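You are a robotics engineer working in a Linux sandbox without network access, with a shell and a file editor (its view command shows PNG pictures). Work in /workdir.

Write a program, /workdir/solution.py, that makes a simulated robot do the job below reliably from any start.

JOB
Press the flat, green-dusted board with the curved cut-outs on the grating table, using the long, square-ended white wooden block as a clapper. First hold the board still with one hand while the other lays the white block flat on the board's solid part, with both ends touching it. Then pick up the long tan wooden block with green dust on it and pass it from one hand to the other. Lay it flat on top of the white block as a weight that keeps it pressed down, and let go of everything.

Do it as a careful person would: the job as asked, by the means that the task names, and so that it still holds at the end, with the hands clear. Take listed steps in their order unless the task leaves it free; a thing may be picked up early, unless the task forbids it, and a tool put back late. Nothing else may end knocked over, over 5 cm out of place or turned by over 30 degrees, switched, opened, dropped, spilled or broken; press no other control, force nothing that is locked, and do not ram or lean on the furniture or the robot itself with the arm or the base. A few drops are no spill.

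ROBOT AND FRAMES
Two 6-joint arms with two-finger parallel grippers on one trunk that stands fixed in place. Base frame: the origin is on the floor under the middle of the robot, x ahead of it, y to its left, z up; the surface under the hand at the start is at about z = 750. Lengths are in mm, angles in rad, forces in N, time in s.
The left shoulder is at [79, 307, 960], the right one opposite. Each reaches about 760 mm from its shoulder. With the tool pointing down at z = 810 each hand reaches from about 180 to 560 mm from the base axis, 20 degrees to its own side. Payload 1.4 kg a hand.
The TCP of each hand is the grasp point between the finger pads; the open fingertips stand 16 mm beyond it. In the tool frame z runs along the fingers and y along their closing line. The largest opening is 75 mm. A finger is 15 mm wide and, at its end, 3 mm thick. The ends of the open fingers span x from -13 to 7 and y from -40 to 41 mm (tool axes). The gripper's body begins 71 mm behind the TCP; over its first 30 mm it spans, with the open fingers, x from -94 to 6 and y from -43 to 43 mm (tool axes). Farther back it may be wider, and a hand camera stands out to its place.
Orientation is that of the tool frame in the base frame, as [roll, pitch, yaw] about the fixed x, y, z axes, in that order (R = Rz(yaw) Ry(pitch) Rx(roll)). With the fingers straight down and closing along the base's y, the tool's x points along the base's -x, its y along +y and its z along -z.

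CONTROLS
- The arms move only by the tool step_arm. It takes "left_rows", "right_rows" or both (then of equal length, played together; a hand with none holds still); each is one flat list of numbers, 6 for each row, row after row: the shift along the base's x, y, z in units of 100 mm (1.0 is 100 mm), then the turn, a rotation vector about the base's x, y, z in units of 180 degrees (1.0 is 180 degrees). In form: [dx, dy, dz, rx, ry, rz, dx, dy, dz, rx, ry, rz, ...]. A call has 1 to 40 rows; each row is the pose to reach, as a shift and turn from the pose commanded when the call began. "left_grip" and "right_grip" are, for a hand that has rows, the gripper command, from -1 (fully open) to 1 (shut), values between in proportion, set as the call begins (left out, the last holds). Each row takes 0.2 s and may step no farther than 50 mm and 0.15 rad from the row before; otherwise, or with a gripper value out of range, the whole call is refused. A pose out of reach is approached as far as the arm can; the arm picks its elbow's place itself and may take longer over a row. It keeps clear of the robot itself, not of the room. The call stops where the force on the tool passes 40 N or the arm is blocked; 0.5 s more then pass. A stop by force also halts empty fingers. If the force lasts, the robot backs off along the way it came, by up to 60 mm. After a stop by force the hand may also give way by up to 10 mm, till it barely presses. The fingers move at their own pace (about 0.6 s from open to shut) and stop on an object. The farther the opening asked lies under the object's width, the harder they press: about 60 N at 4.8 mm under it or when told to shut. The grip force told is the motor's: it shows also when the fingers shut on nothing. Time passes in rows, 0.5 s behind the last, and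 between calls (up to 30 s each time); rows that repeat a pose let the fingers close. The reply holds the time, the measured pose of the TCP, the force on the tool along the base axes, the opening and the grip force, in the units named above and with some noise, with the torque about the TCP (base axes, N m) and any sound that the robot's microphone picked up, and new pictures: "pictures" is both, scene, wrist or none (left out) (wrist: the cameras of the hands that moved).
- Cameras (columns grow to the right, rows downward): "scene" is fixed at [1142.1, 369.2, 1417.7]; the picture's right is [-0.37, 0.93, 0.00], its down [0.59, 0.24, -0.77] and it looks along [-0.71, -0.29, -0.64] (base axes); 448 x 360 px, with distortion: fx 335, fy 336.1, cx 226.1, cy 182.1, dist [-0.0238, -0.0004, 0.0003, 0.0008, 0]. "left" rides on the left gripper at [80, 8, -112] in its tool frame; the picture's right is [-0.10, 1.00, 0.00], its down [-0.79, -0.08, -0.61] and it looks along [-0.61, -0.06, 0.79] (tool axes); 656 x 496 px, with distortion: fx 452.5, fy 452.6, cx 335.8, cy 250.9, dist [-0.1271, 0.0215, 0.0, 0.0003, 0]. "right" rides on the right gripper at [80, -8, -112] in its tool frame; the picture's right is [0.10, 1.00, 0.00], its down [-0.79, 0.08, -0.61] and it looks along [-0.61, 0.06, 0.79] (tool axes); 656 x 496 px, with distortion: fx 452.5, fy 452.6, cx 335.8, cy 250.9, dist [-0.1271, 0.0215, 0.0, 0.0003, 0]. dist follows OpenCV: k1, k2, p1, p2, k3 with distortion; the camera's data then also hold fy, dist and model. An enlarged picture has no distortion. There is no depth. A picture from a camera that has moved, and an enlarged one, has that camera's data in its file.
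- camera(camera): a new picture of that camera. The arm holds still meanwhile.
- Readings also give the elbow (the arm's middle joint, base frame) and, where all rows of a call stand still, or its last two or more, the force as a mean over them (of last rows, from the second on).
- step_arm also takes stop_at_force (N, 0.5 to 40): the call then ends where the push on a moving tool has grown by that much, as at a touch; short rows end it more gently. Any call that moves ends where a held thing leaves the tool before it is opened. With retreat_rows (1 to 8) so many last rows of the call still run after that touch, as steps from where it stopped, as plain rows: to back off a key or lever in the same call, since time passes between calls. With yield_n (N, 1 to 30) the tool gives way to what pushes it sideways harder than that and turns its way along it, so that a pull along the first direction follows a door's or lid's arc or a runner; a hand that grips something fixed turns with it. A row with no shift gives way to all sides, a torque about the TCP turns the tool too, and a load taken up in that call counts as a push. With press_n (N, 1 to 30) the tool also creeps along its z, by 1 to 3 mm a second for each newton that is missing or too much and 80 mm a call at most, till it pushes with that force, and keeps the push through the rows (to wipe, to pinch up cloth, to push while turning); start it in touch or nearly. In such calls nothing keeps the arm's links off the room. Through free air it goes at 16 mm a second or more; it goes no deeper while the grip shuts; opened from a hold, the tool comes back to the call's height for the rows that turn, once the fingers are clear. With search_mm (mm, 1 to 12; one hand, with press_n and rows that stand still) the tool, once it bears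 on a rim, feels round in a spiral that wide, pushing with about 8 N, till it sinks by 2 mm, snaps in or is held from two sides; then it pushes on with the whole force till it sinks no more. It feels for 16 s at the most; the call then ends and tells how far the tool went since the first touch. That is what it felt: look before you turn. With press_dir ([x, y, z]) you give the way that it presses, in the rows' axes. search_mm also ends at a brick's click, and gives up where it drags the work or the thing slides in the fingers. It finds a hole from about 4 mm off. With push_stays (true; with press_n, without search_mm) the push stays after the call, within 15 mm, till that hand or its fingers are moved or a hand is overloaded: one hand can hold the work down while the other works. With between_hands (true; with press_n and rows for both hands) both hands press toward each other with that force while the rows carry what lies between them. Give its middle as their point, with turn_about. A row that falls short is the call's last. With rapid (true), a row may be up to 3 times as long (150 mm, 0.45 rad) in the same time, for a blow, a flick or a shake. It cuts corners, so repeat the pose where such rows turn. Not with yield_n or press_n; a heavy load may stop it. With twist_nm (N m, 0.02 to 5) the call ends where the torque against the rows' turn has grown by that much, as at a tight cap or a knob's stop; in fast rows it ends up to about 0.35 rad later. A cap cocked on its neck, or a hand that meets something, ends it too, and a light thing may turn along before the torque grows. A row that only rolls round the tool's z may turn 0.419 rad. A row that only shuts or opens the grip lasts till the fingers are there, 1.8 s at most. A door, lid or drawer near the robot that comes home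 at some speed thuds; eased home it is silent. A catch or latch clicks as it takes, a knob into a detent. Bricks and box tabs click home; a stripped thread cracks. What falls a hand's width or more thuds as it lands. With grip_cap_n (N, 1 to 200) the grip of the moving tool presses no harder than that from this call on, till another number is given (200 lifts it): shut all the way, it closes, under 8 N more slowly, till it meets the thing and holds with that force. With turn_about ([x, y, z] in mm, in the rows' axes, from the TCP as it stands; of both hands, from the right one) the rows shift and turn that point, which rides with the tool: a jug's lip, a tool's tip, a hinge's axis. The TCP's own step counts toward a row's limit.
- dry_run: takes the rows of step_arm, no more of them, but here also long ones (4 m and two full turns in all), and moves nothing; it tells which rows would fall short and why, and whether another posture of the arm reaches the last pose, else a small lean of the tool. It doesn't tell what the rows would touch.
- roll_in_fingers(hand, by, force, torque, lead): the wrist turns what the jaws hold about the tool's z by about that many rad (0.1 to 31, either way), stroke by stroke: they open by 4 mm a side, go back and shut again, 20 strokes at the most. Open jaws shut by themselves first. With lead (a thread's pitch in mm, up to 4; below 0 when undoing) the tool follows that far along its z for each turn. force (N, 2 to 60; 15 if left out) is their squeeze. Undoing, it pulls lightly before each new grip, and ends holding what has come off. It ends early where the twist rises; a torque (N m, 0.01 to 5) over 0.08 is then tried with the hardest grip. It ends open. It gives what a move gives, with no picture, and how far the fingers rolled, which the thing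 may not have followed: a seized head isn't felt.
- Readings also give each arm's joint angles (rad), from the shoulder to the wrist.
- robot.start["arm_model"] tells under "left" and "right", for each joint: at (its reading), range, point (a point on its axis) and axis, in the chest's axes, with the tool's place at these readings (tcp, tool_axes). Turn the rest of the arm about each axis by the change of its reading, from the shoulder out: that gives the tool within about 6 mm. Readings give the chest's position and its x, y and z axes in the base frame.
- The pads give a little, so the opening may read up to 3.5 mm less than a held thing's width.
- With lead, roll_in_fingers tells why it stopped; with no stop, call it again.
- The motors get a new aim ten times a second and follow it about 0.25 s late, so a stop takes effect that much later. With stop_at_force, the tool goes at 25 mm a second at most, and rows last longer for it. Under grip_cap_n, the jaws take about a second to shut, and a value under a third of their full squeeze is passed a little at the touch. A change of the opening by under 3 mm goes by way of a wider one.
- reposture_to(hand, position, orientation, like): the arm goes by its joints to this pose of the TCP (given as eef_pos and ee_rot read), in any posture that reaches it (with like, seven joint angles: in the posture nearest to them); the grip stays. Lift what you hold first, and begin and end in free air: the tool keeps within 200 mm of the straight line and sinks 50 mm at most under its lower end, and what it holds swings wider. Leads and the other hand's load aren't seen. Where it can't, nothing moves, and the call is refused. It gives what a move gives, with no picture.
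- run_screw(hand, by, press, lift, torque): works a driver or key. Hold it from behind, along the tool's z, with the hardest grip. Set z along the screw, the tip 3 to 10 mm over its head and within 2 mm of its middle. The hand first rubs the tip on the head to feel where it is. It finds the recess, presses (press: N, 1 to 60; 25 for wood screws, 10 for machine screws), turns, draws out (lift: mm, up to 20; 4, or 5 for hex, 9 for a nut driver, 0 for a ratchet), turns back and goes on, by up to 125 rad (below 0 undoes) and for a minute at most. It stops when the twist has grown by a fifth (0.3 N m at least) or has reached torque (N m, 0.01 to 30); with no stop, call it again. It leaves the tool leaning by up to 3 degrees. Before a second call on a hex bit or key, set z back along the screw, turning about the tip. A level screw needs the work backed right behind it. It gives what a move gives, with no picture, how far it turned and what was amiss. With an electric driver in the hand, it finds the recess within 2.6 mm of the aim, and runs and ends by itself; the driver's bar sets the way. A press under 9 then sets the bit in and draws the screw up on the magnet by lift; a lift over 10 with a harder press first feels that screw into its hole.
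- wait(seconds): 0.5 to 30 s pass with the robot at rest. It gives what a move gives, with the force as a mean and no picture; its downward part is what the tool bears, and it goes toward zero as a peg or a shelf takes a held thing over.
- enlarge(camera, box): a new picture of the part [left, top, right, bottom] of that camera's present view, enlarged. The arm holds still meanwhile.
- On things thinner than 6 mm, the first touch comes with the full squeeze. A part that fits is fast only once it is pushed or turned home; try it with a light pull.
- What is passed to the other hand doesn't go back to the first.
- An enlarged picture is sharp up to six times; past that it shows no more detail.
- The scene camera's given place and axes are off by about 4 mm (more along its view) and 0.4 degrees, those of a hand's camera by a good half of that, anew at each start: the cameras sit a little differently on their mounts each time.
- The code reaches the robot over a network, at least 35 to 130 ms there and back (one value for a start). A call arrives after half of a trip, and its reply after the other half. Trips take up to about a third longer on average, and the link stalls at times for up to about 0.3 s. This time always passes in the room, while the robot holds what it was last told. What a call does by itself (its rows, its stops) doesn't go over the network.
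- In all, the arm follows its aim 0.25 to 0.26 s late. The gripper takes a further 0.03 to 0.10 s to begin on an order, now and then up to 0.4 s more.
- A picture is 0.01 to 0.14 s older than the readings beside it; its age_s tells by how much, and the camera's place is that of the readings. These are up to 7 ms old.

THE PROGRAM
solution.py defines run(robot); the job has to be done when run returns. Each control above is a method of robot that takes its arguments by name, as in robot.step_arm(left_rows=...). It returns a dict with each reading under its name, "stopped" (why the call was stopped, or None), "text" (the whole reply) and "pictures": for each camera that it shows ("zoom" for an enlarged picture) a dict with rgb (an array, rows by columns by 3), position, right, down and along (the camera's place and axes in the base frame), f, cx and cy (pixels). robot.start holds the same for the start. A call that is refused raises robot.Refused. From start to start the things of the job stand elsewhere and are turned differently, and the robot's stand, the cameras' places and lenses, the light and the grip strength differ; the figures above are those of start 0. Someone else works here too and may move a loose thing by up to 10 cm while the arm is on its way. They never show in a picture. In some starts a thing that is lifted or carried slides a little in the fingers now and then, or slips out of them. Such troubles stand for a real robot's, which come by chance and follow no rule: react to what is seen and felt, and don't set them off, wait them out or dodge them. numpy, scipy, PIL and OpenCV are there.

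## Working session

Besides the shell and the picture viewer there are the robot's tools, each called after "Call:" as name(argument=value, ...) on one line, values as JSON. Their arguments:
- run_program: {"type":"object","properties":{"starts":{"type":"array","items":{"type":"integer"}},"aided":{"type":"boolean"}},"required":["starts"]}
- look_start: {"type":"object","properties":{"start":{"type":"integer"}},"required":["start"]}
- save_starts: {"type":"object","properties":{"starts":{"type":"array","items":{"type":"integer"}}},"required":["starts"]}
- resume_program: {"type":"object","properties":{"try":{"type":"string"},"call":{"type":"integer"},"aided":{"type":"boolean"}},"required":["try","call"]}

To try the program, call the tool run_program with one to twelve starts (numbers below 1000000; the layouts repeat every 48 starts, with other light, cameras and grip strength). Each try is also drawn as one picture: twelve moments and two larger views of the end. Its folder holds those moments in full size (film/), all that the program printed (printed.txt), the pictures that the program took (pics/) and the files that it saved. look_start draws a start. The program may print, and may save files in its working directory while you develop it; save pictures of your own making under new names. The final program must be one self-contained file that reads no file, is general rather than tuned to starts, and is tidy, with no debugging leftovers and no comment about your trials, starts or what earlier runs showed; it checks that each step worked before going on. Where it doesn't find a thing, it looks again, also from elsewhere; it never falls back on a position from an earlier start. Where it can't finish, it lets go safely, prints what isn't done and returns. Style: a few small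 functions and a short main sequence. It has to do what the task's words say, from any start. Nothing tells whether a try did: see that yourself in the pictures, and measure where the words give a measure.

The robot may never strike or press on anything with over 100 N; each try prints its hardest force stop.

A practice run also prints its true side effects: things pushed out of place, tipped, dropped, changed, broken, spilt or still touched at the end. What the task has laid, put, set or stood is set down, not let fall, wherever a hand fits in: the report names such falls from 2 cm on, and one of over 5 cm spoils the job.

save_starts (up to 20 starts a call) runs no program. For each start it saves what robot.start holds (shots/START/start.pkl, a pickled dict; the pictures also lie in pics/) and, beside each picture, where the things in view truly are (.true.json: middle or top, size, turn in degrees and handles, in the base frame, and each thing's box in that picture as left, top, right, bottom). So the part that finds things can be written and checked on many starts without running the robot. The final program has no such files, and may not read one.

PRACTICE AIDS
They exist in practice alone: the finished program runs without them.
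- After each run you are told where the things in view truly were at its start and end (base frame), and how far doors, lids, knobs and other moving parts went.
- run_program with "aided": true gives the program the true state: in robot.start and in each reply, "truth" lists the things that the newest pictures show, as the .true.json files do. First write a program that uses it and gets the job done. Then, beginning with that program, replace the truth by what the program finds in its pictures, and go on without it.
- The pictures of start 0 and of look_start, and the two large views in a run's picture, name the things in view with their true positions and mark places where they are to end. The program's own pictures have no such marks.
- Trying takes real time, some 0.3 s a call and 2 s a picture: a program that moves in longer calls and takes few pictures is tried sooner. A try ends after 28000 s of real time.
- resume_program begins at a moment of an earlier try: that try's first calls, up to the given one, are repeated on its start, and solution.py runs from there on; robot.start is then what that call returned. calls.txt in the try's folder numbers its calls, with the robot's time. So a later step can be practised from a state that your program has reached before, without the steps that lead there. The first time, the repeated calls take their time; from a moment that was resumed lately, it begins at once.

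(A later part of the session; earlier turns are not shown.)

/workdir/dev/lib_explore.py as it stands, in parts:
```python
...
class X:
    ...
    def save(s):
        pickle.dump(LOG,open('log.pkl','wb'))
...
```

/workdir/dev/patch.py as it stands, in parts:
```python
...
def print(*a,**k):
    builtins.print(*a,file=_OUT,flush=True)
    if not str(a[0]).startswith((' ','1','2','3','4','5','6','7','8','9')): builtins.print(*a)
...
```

View /workdir/runs/045_start637/film.png

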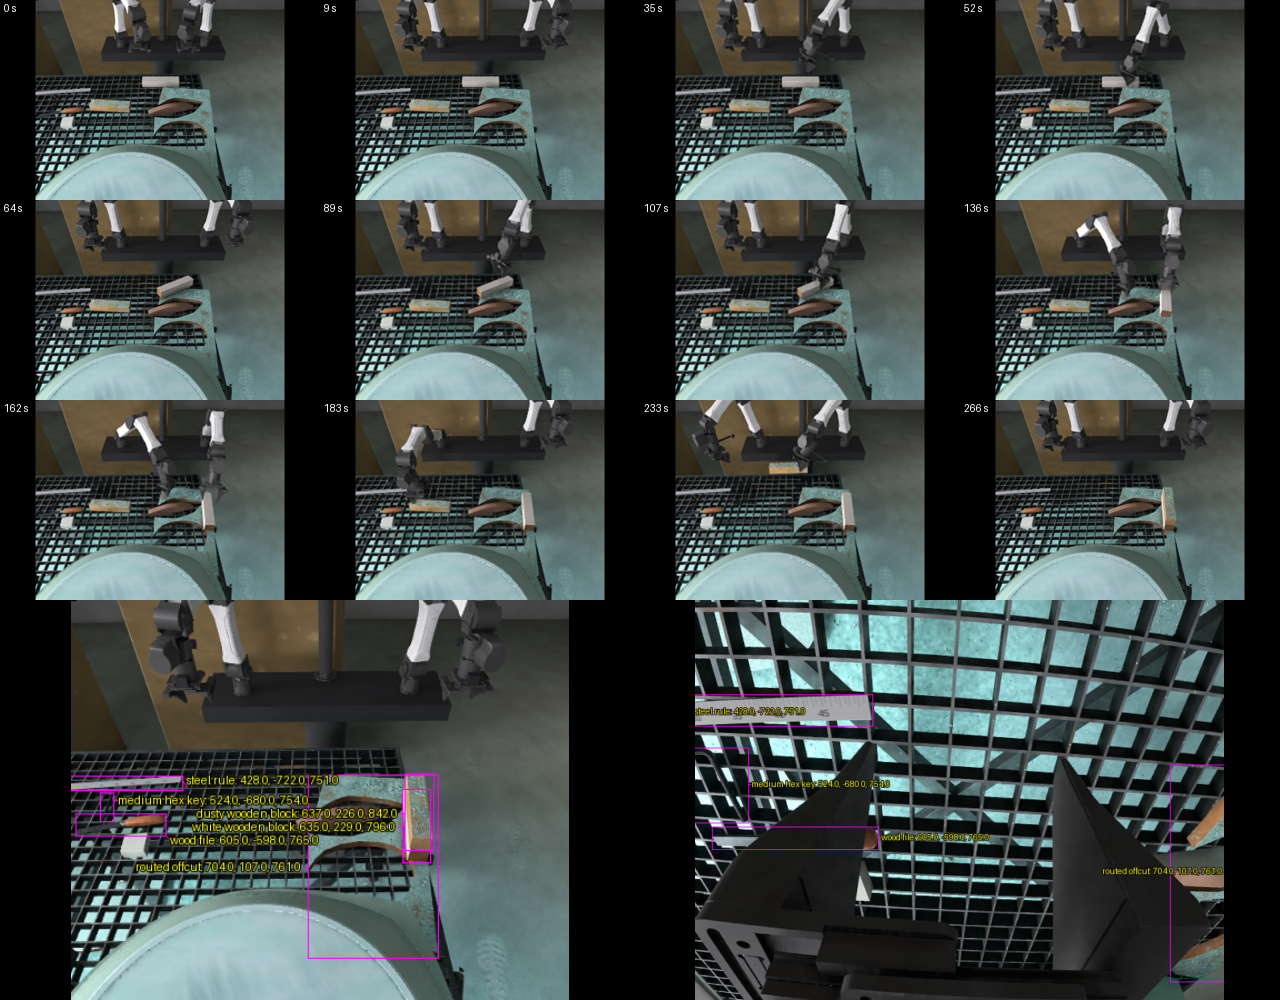

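View /workdir/runs/045_start643/film.png

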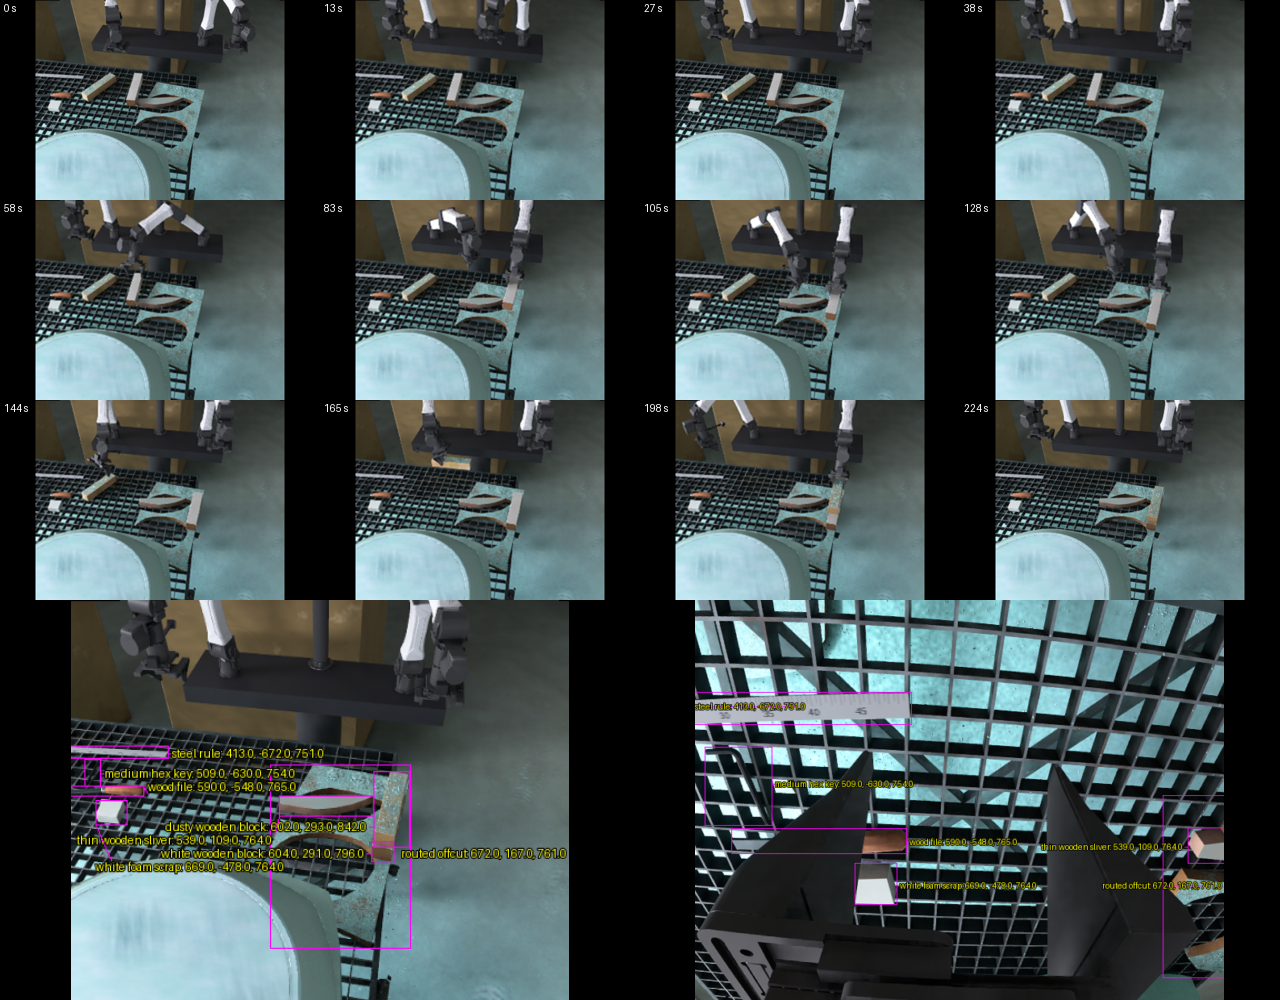

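View /workdir/runs/045_start639/film.png

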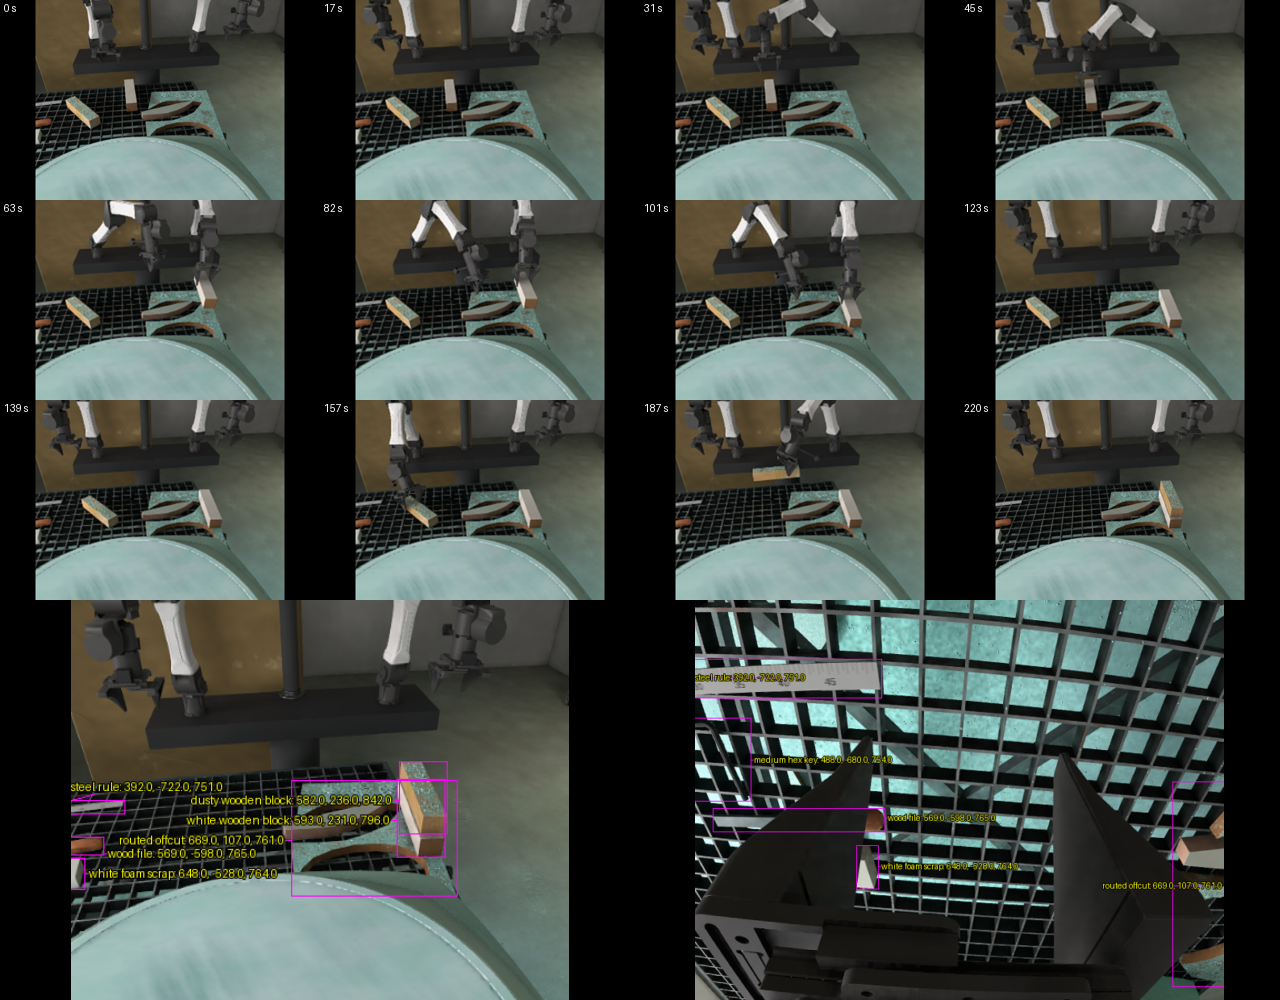

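```bash
cd /workdir; ls runs/045_start637 runs/045_start637/pics; cut -c1-170 runs/045_start637/calls.txt | sed -n 1,110p
```

```text
runs/045_start637:
calls.txt
film
film.png
pics
printed.txt
solution.py

runs/045_start637/pics:
000_left.json
000_left.png
000_right.json
000_right.png
000_scene.json
000_scene.png
006_scene.json
006_scene.png
007_scene.json
007_scene.png
009_left.json
009_left.png
012_left.json
012_left.png
017_right.json
017_right.png
019_right.json
019_right.png
028_left.json
028_left.png
032_left.json
032_left.png
036_left.json
036_left.png
041_left.json
041_left.png
042_zoom.json
042_zoom.png
050_scene.json
050_scene.png
052_left.json
052_left.png
055_left.json
055_left.png
060_right.json
060_right.png
062_right.json
062_right.png
071_left.json
071_left.png
075_left.json
075_left.png
080_left.json
080_left.png
085_left.json
085_left.png
086_zoom.json
086_zoom.png
093_right.json
093_right.png
096_right.json
096_right.png
104_right.json
104_right.png
105_zoom.json
105_zoom.png
106_left.json
106_left.png
108_left.json
108_left.png
109_zoom.json
109_zoom.png
112_left.json
112_left.png
113_zoom.json
113_zoom.png
121_left.json
121_left.png
122_zoom.json
122_zoom.png
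126_zoom.json
126_zoom.png
132_scene.json
132_scene.png
141_right.json
141_right.png
145_right.json
145_right.png
151_right.json
151_right.png
157_right.json
157_right.png
160_right.json
160_right.png
163_right.json
163_right.png
165_left.json
165_left.png
167_left.json
167_left.png
175_left.json
175_left.png
179_zoom.json
179_zoom.png
180_zoom.json
180_zoom.png
182_left.json
182_left.png
184_left.json
184_left.png
185_zoom.json
185_zoom.png
187_left.json
187_left.png
188_zoom.json
188_zoom.png
193_left.json
193_left.png
194_zoom.json
194_zoom.png
197_zoom.json
197_zoom.png
1 1.0 s step_arm
2 3.3 s step_arm
3 4.3 s step_arm
4 6.6 s step_arm
5 6.7 s camera
6 8.6 s camera
7 11.2 s step_arm
8 11.4 s camera
9 15.6 s step_arm
10 15.8 s camera
11 18.7 s step_arm
12 20.7 s step_arm
13 21.6 s step_arm
14 21.7 s camera
15 25.3 s step_arm
16 25.4 s camera
17 28.0 s step_arm
18 30.0 s step_arm
19 30.2 s dry_run
20 31.0 s step_arm
21 34.5 s step_arm
22 36.1 s wait
23 36.3 s camera
24 38.9 s step_arm
25 40.5 s wait
26 40.7 s camera
27 44.0 s step_arm
28 45.7 s wait
29 45.8 s camera
30 50.2 s step_arm
31 51.8 s step_arm
32 53.8 s step_arm
33 54.0 s camera
34 55.2 s enlarge
35 58.6 s step_arm
36 59.6 s step_arm
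37 60.5 s step_arm
38 61.7 s step_arm
39 64.2 s step_arm
40 64.3 s camera
41 66.7 s step_arm
42 66.9 s camera
43 70.5 s step_arm
44 70.6 s camera
45 73.3 s step_arm
46 75.3 s step_arm
47 76.2 s step_arm
48 76.3 s camera
49 80.0 s step_arm
50 80.2 s camera
51 82.8 s step_arm
52 84.8 s step_arm
53 85.0 s dry_run
54 86.2 s step_arm
55 88.9 s step_arm
56 90.5 s wait
57 90.7 s camera
58 93.1 s step_arm
59 95.0 s wait
60 95.1 s camera
61 98.1 s step_arm
62 98.9 s step_arm
63 100.6 s wait
64 100.8 s camera
65 105.0 s step_arm
66 106.6 s step_arm
67 108.6 s step_arm
68 108.7 s camera
69 110.0 s enlarge
70 113.2 s step_arm
71 114.5 s step_arm
72 117.6 s step_arm
73 119.3 s wait
74 119.4 s camera
75 122.3 s step_arm
76 124.0 s wait
77 124.2 s camera
78 127.9 s step_arm
79 129.1 s step_arm
80 131.7 s step_arm
81 134.3 s step_arm
82 136.0 s wait
83 136.2 s camera
84 138.0 s enlarge
85 139.1 s camera
86 141.4 s step_arm
87 141.6 s camera
88 143.0 s enlarge
89 145.0 s step_arm
90 145.2 s camera
91 146.5 s enlarge
92 148.1 s step_arm
93 149.0 s step_arm
94 149.8 s step_arm
95 150.8 s step_arm
96 153.4 s step_arm
97 156.1 s step_arm
98 156.2 s camera
99 157.5 s enlarge
100 159.9 s step_arm
101 161.7 s step_arm
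102 161.9 s enlarge
103 164.7 s step_arm
104 167.7 s step_arm
105 169.3 s step_arm
106 171.8 s step_arm
107 171.9 s camera
108 173.4 s dry_run
109 173.6 s dry_run
110 173.7 s dry_run
```

```bash
cd /workdir; cat > dev/audit.py <<'EOF'
import glob, os, sys
from PIL import Image, ImageDraw
for batch in ("044", "045"):
    runs = sorted(glob.glob(f"runs/{batch}_start*"))
    sheet = Image.new("RGB", (4 * 400, 6 * 302))
    for n, run in enumerate(runs):
        pics = sorted(p for p in glob.glob(run + "/pics/*.png") if not os.path.basename(p).startswith("000"))
        kinds = "".join(os.path.basename(p)[4] for p in pics)
        release = kinds.index("zzs")
        handover = kinds.rindex("rll") + 2
        for k, i in enumerate((release + 1, handover)):
            im = Image.open(pics[i]).convert("RGB").resize((400, 302))
            ImageDraw.Draw(im).text((4, 4), run[-3:] + " " + os.path.basename(pics[i]), fill=(255, 255, 0))
            sheet.paste(im, ((2 * (n % 2) + k) * 400, (n // 2) * 302))
        print(run, kinds)
    sheet.save(f"dev/audit_{batch}.png")
EOF
python3 dev/audit.py
```

```text
runs/044_start624 ssrrrrrrlllzrrrzllzlzlzzsrrrrrrlllzzllzlzlzz
runs/044_start625 ssrrrrrrlllzrrrzllzlzlzzsrrrrrrlllzzllzlzlzz
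runs/044_start626 sllrrsrrrrrrlllzrrrzllzlzlzzsrrrrrrrrlllzzllzlzlzz
runs/044_start627 ssrrrrrrrrlllzrrrzllzlzlzzsrrrrrrlllzzllzlzlzz
runs/044_start628 ssrrrrrrlllzrrrzllzlzlzzsrrrrrrlllzzllzlzlzz
runs/044_start629 ssrrrrrrlllzrrrzllzlzlzzsrrrrrrlllzzllzlzlzz
runs/044_start630 ssrrrrrrlllzrrrzllzlzlzzsrrrrrsrrrsrrrrrrlllzzllzlzlzz
runs/044_start631 sllrrsllrrrrrrrrlllzrrrzllzlzlzzsrrrrrrlllzzllzlzlzz
runs/044_start632 ssrrrrrrlllzrrrzllzlzlzzsrrrrrrlllzzllzlzlzz
runs/044_start633 ssllllzrrrzllzlzlzzsrrrrrrlllzzllzlzlzz
runs/044_start634 ssrrrrrrrrlllzrrrzllzlzlzzsrrrrrrlllzzllzlzlzz
runs/044_start635 sllrrsllrrllllzrrrzllzlzlzzsrrrrrrlllzzllzlzlzz
runs/045_start636 ssllllzrrrzllzlzlzzsrrrrrrlllzzllzlzlzz
runs/045_start637 ssllrrllllzsllrrllllzrrrzllzlzlzzsrrrrrrlllzzllzlzlzz
runs/045_start638 sllrrsrrrrrrlllzrrrzllzlzlzzsrrrrrrrrlllzzllzlzlzz
runs/045_start639 sllrrsllllzrzrrrzllzlzlzzsrrrrrrrrlllzzllzlzlzz
runs/045_start640 sllrrsllllzrrrzllzlzlzzsrrrrrrlllzzllzlzlzz
runs/045_start641 ssrrrrrrlllzrrrzllzlzlzzsrrrrrrlllzzllzlzlzz
runs/045_start642 sllrrsllllzrrrzllzlzlzzsrrrrrrlllzzllzlzlzz
runs/045_start643 sllrrsllrrllllzrrrzllzlzlzzsrrrrrrlllzzllzlzlzz
runs/045_start644 ssrrrrrrlllzrrrzllzlzlzzsrrrrrrlllzzllzlzlzllzz
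runs/045_start645 sllrrsllrrllllzrrrzllzlzlzzsrrrrrrlllzzllzlzlzz
runs/045_start646 ssllrrrrrrrrrrlllzrrrzllzlzlzzsrrrrrrlllzzllzlzlzz
runs/045_start647 ssrrrrrrlllzrrrzllzlzlzzsrrrrrrlllzzllzlzlzz
```

View /workdir/dev/audit_044.png

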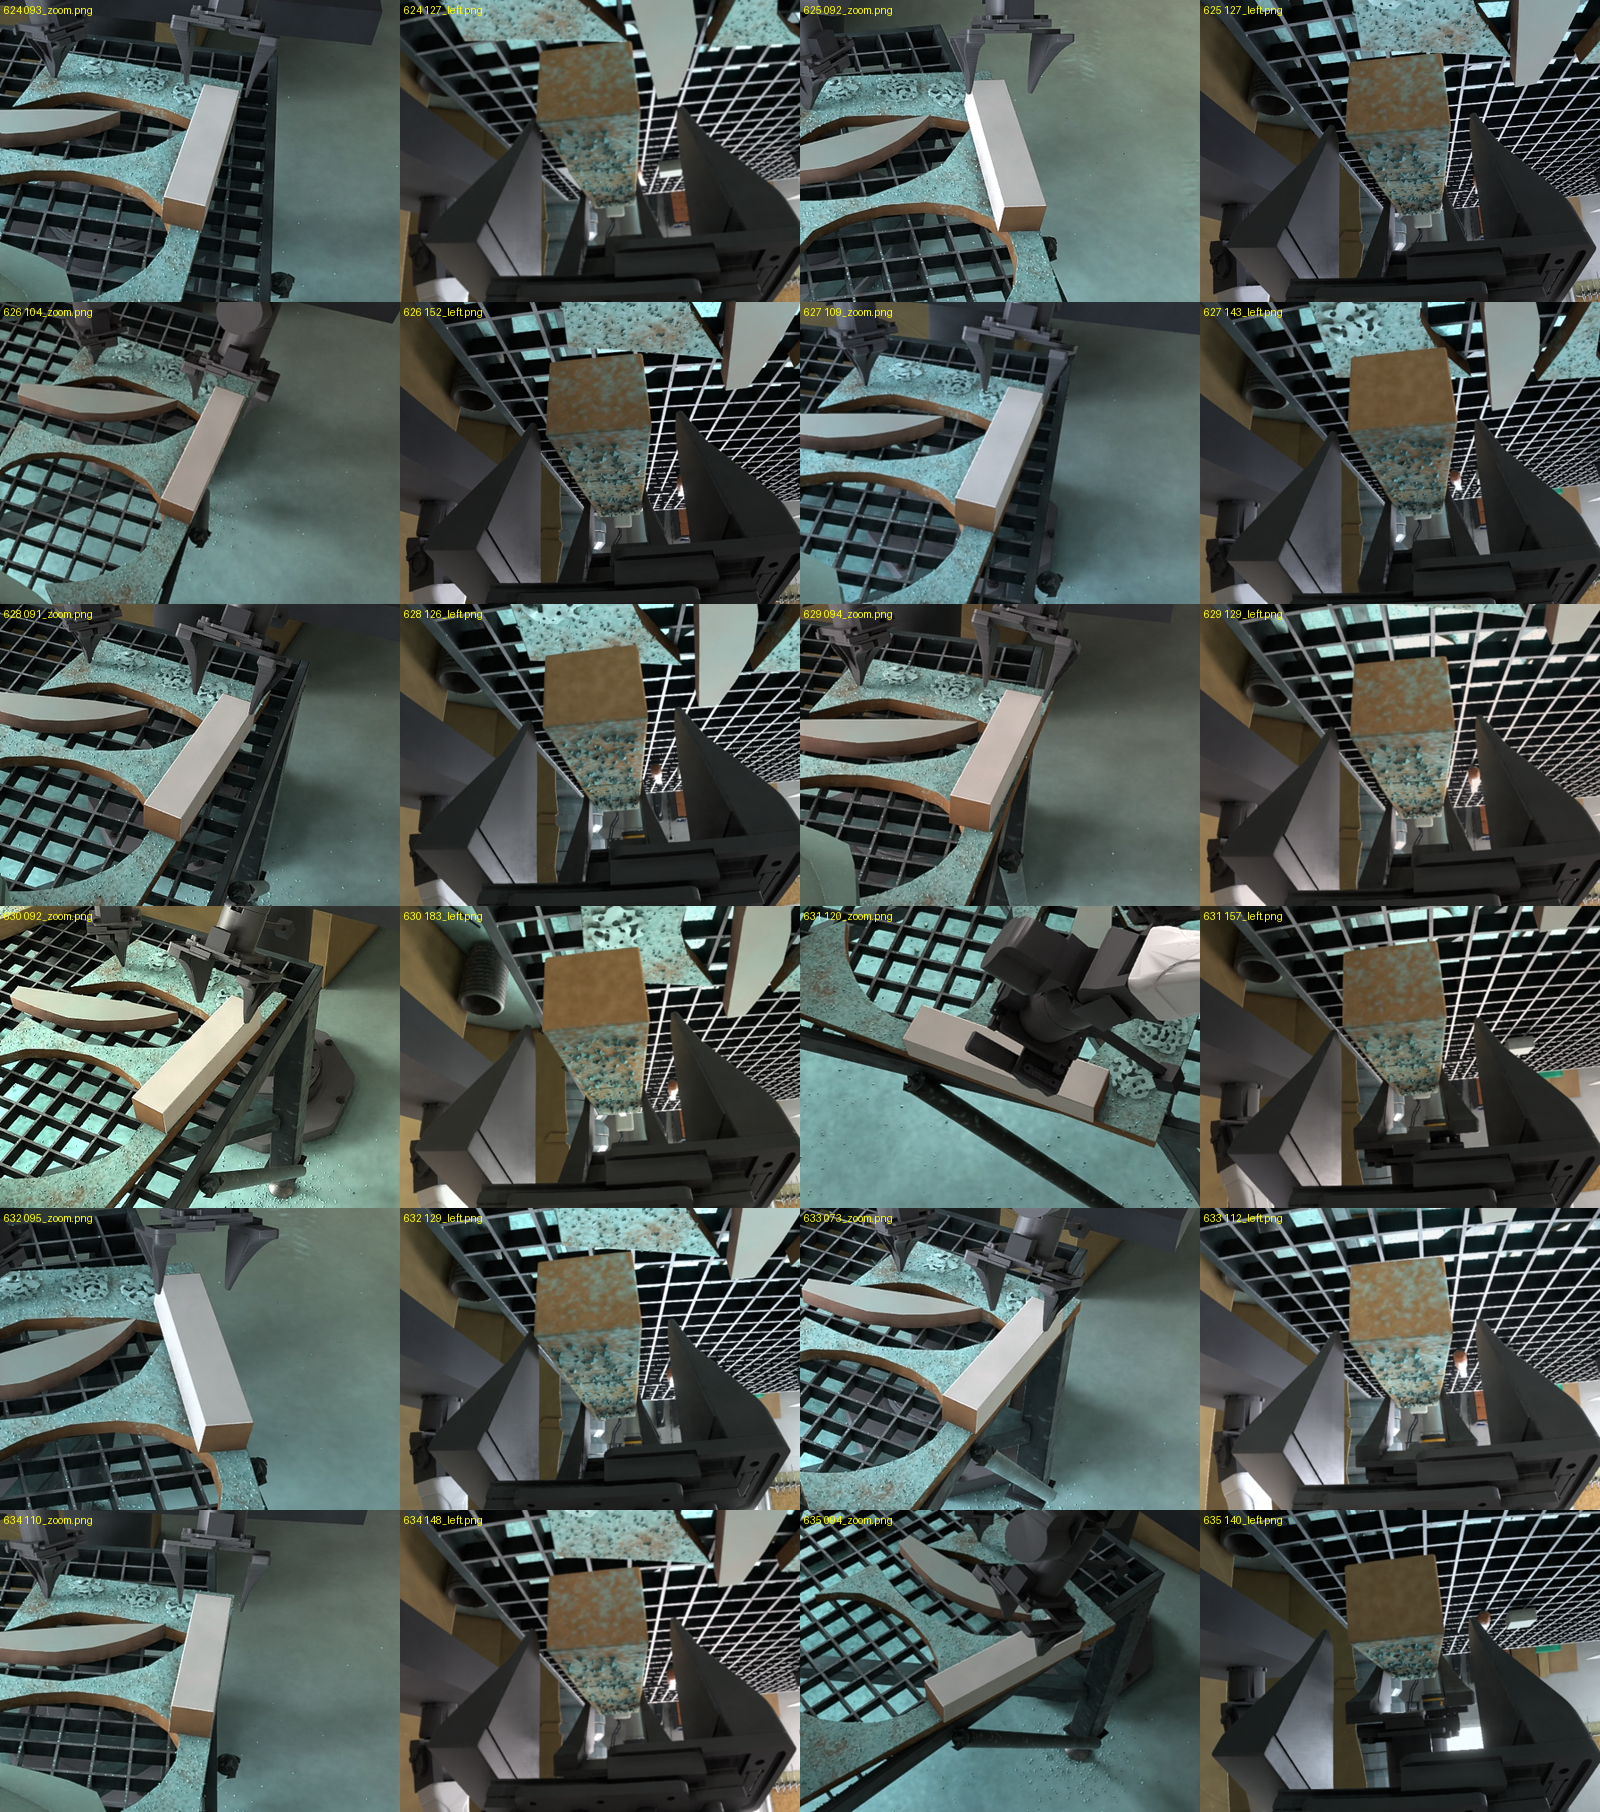

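View /workdir/dev/audit_045.png

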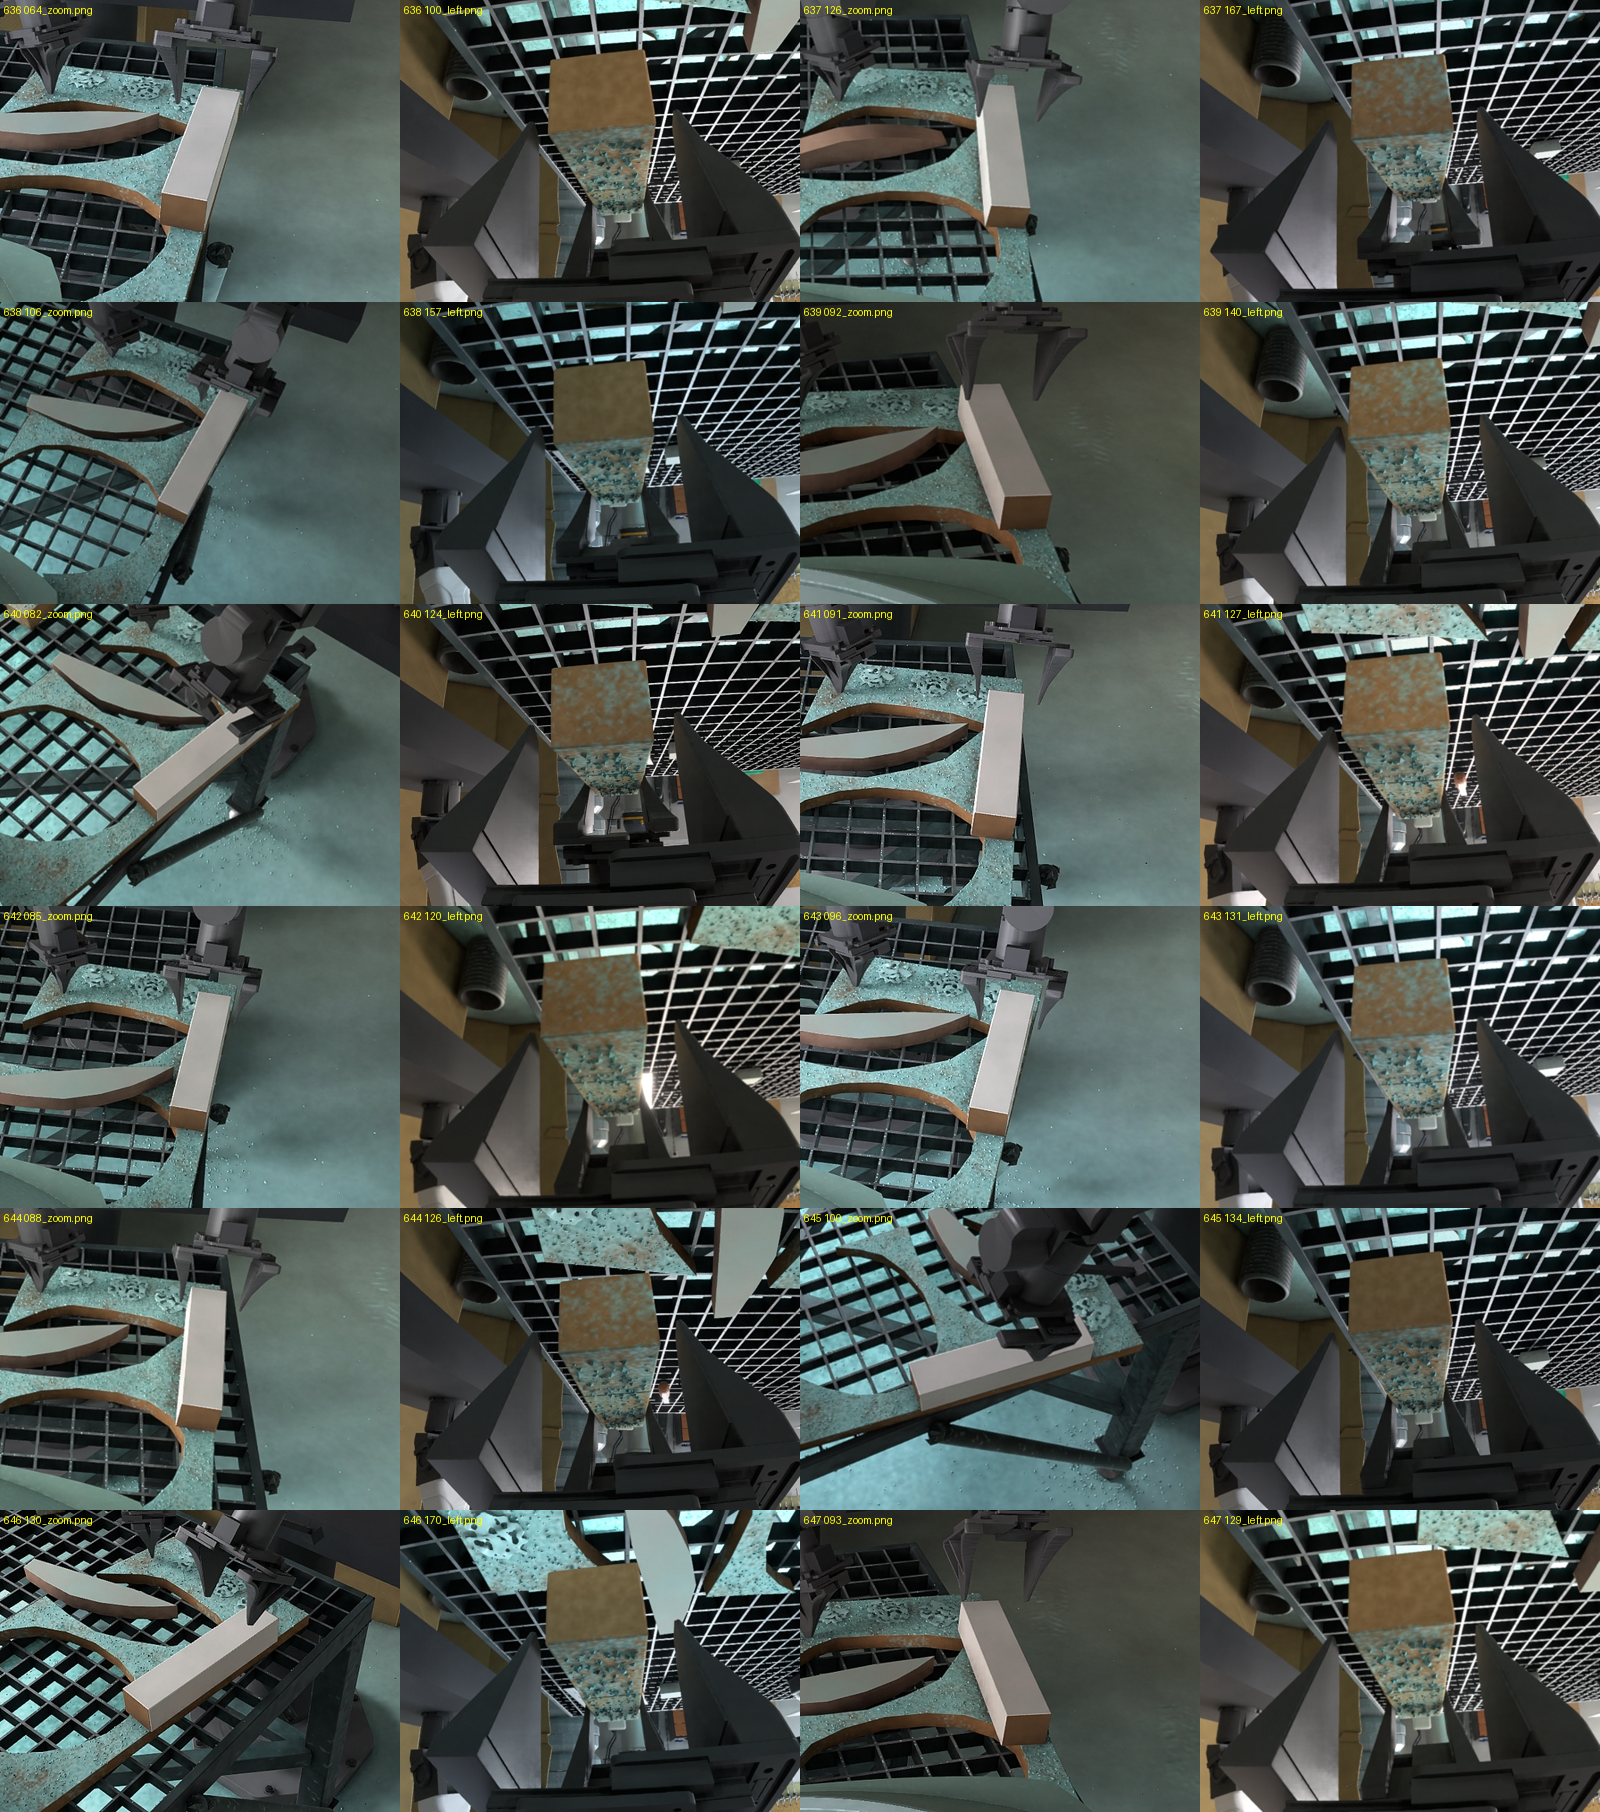

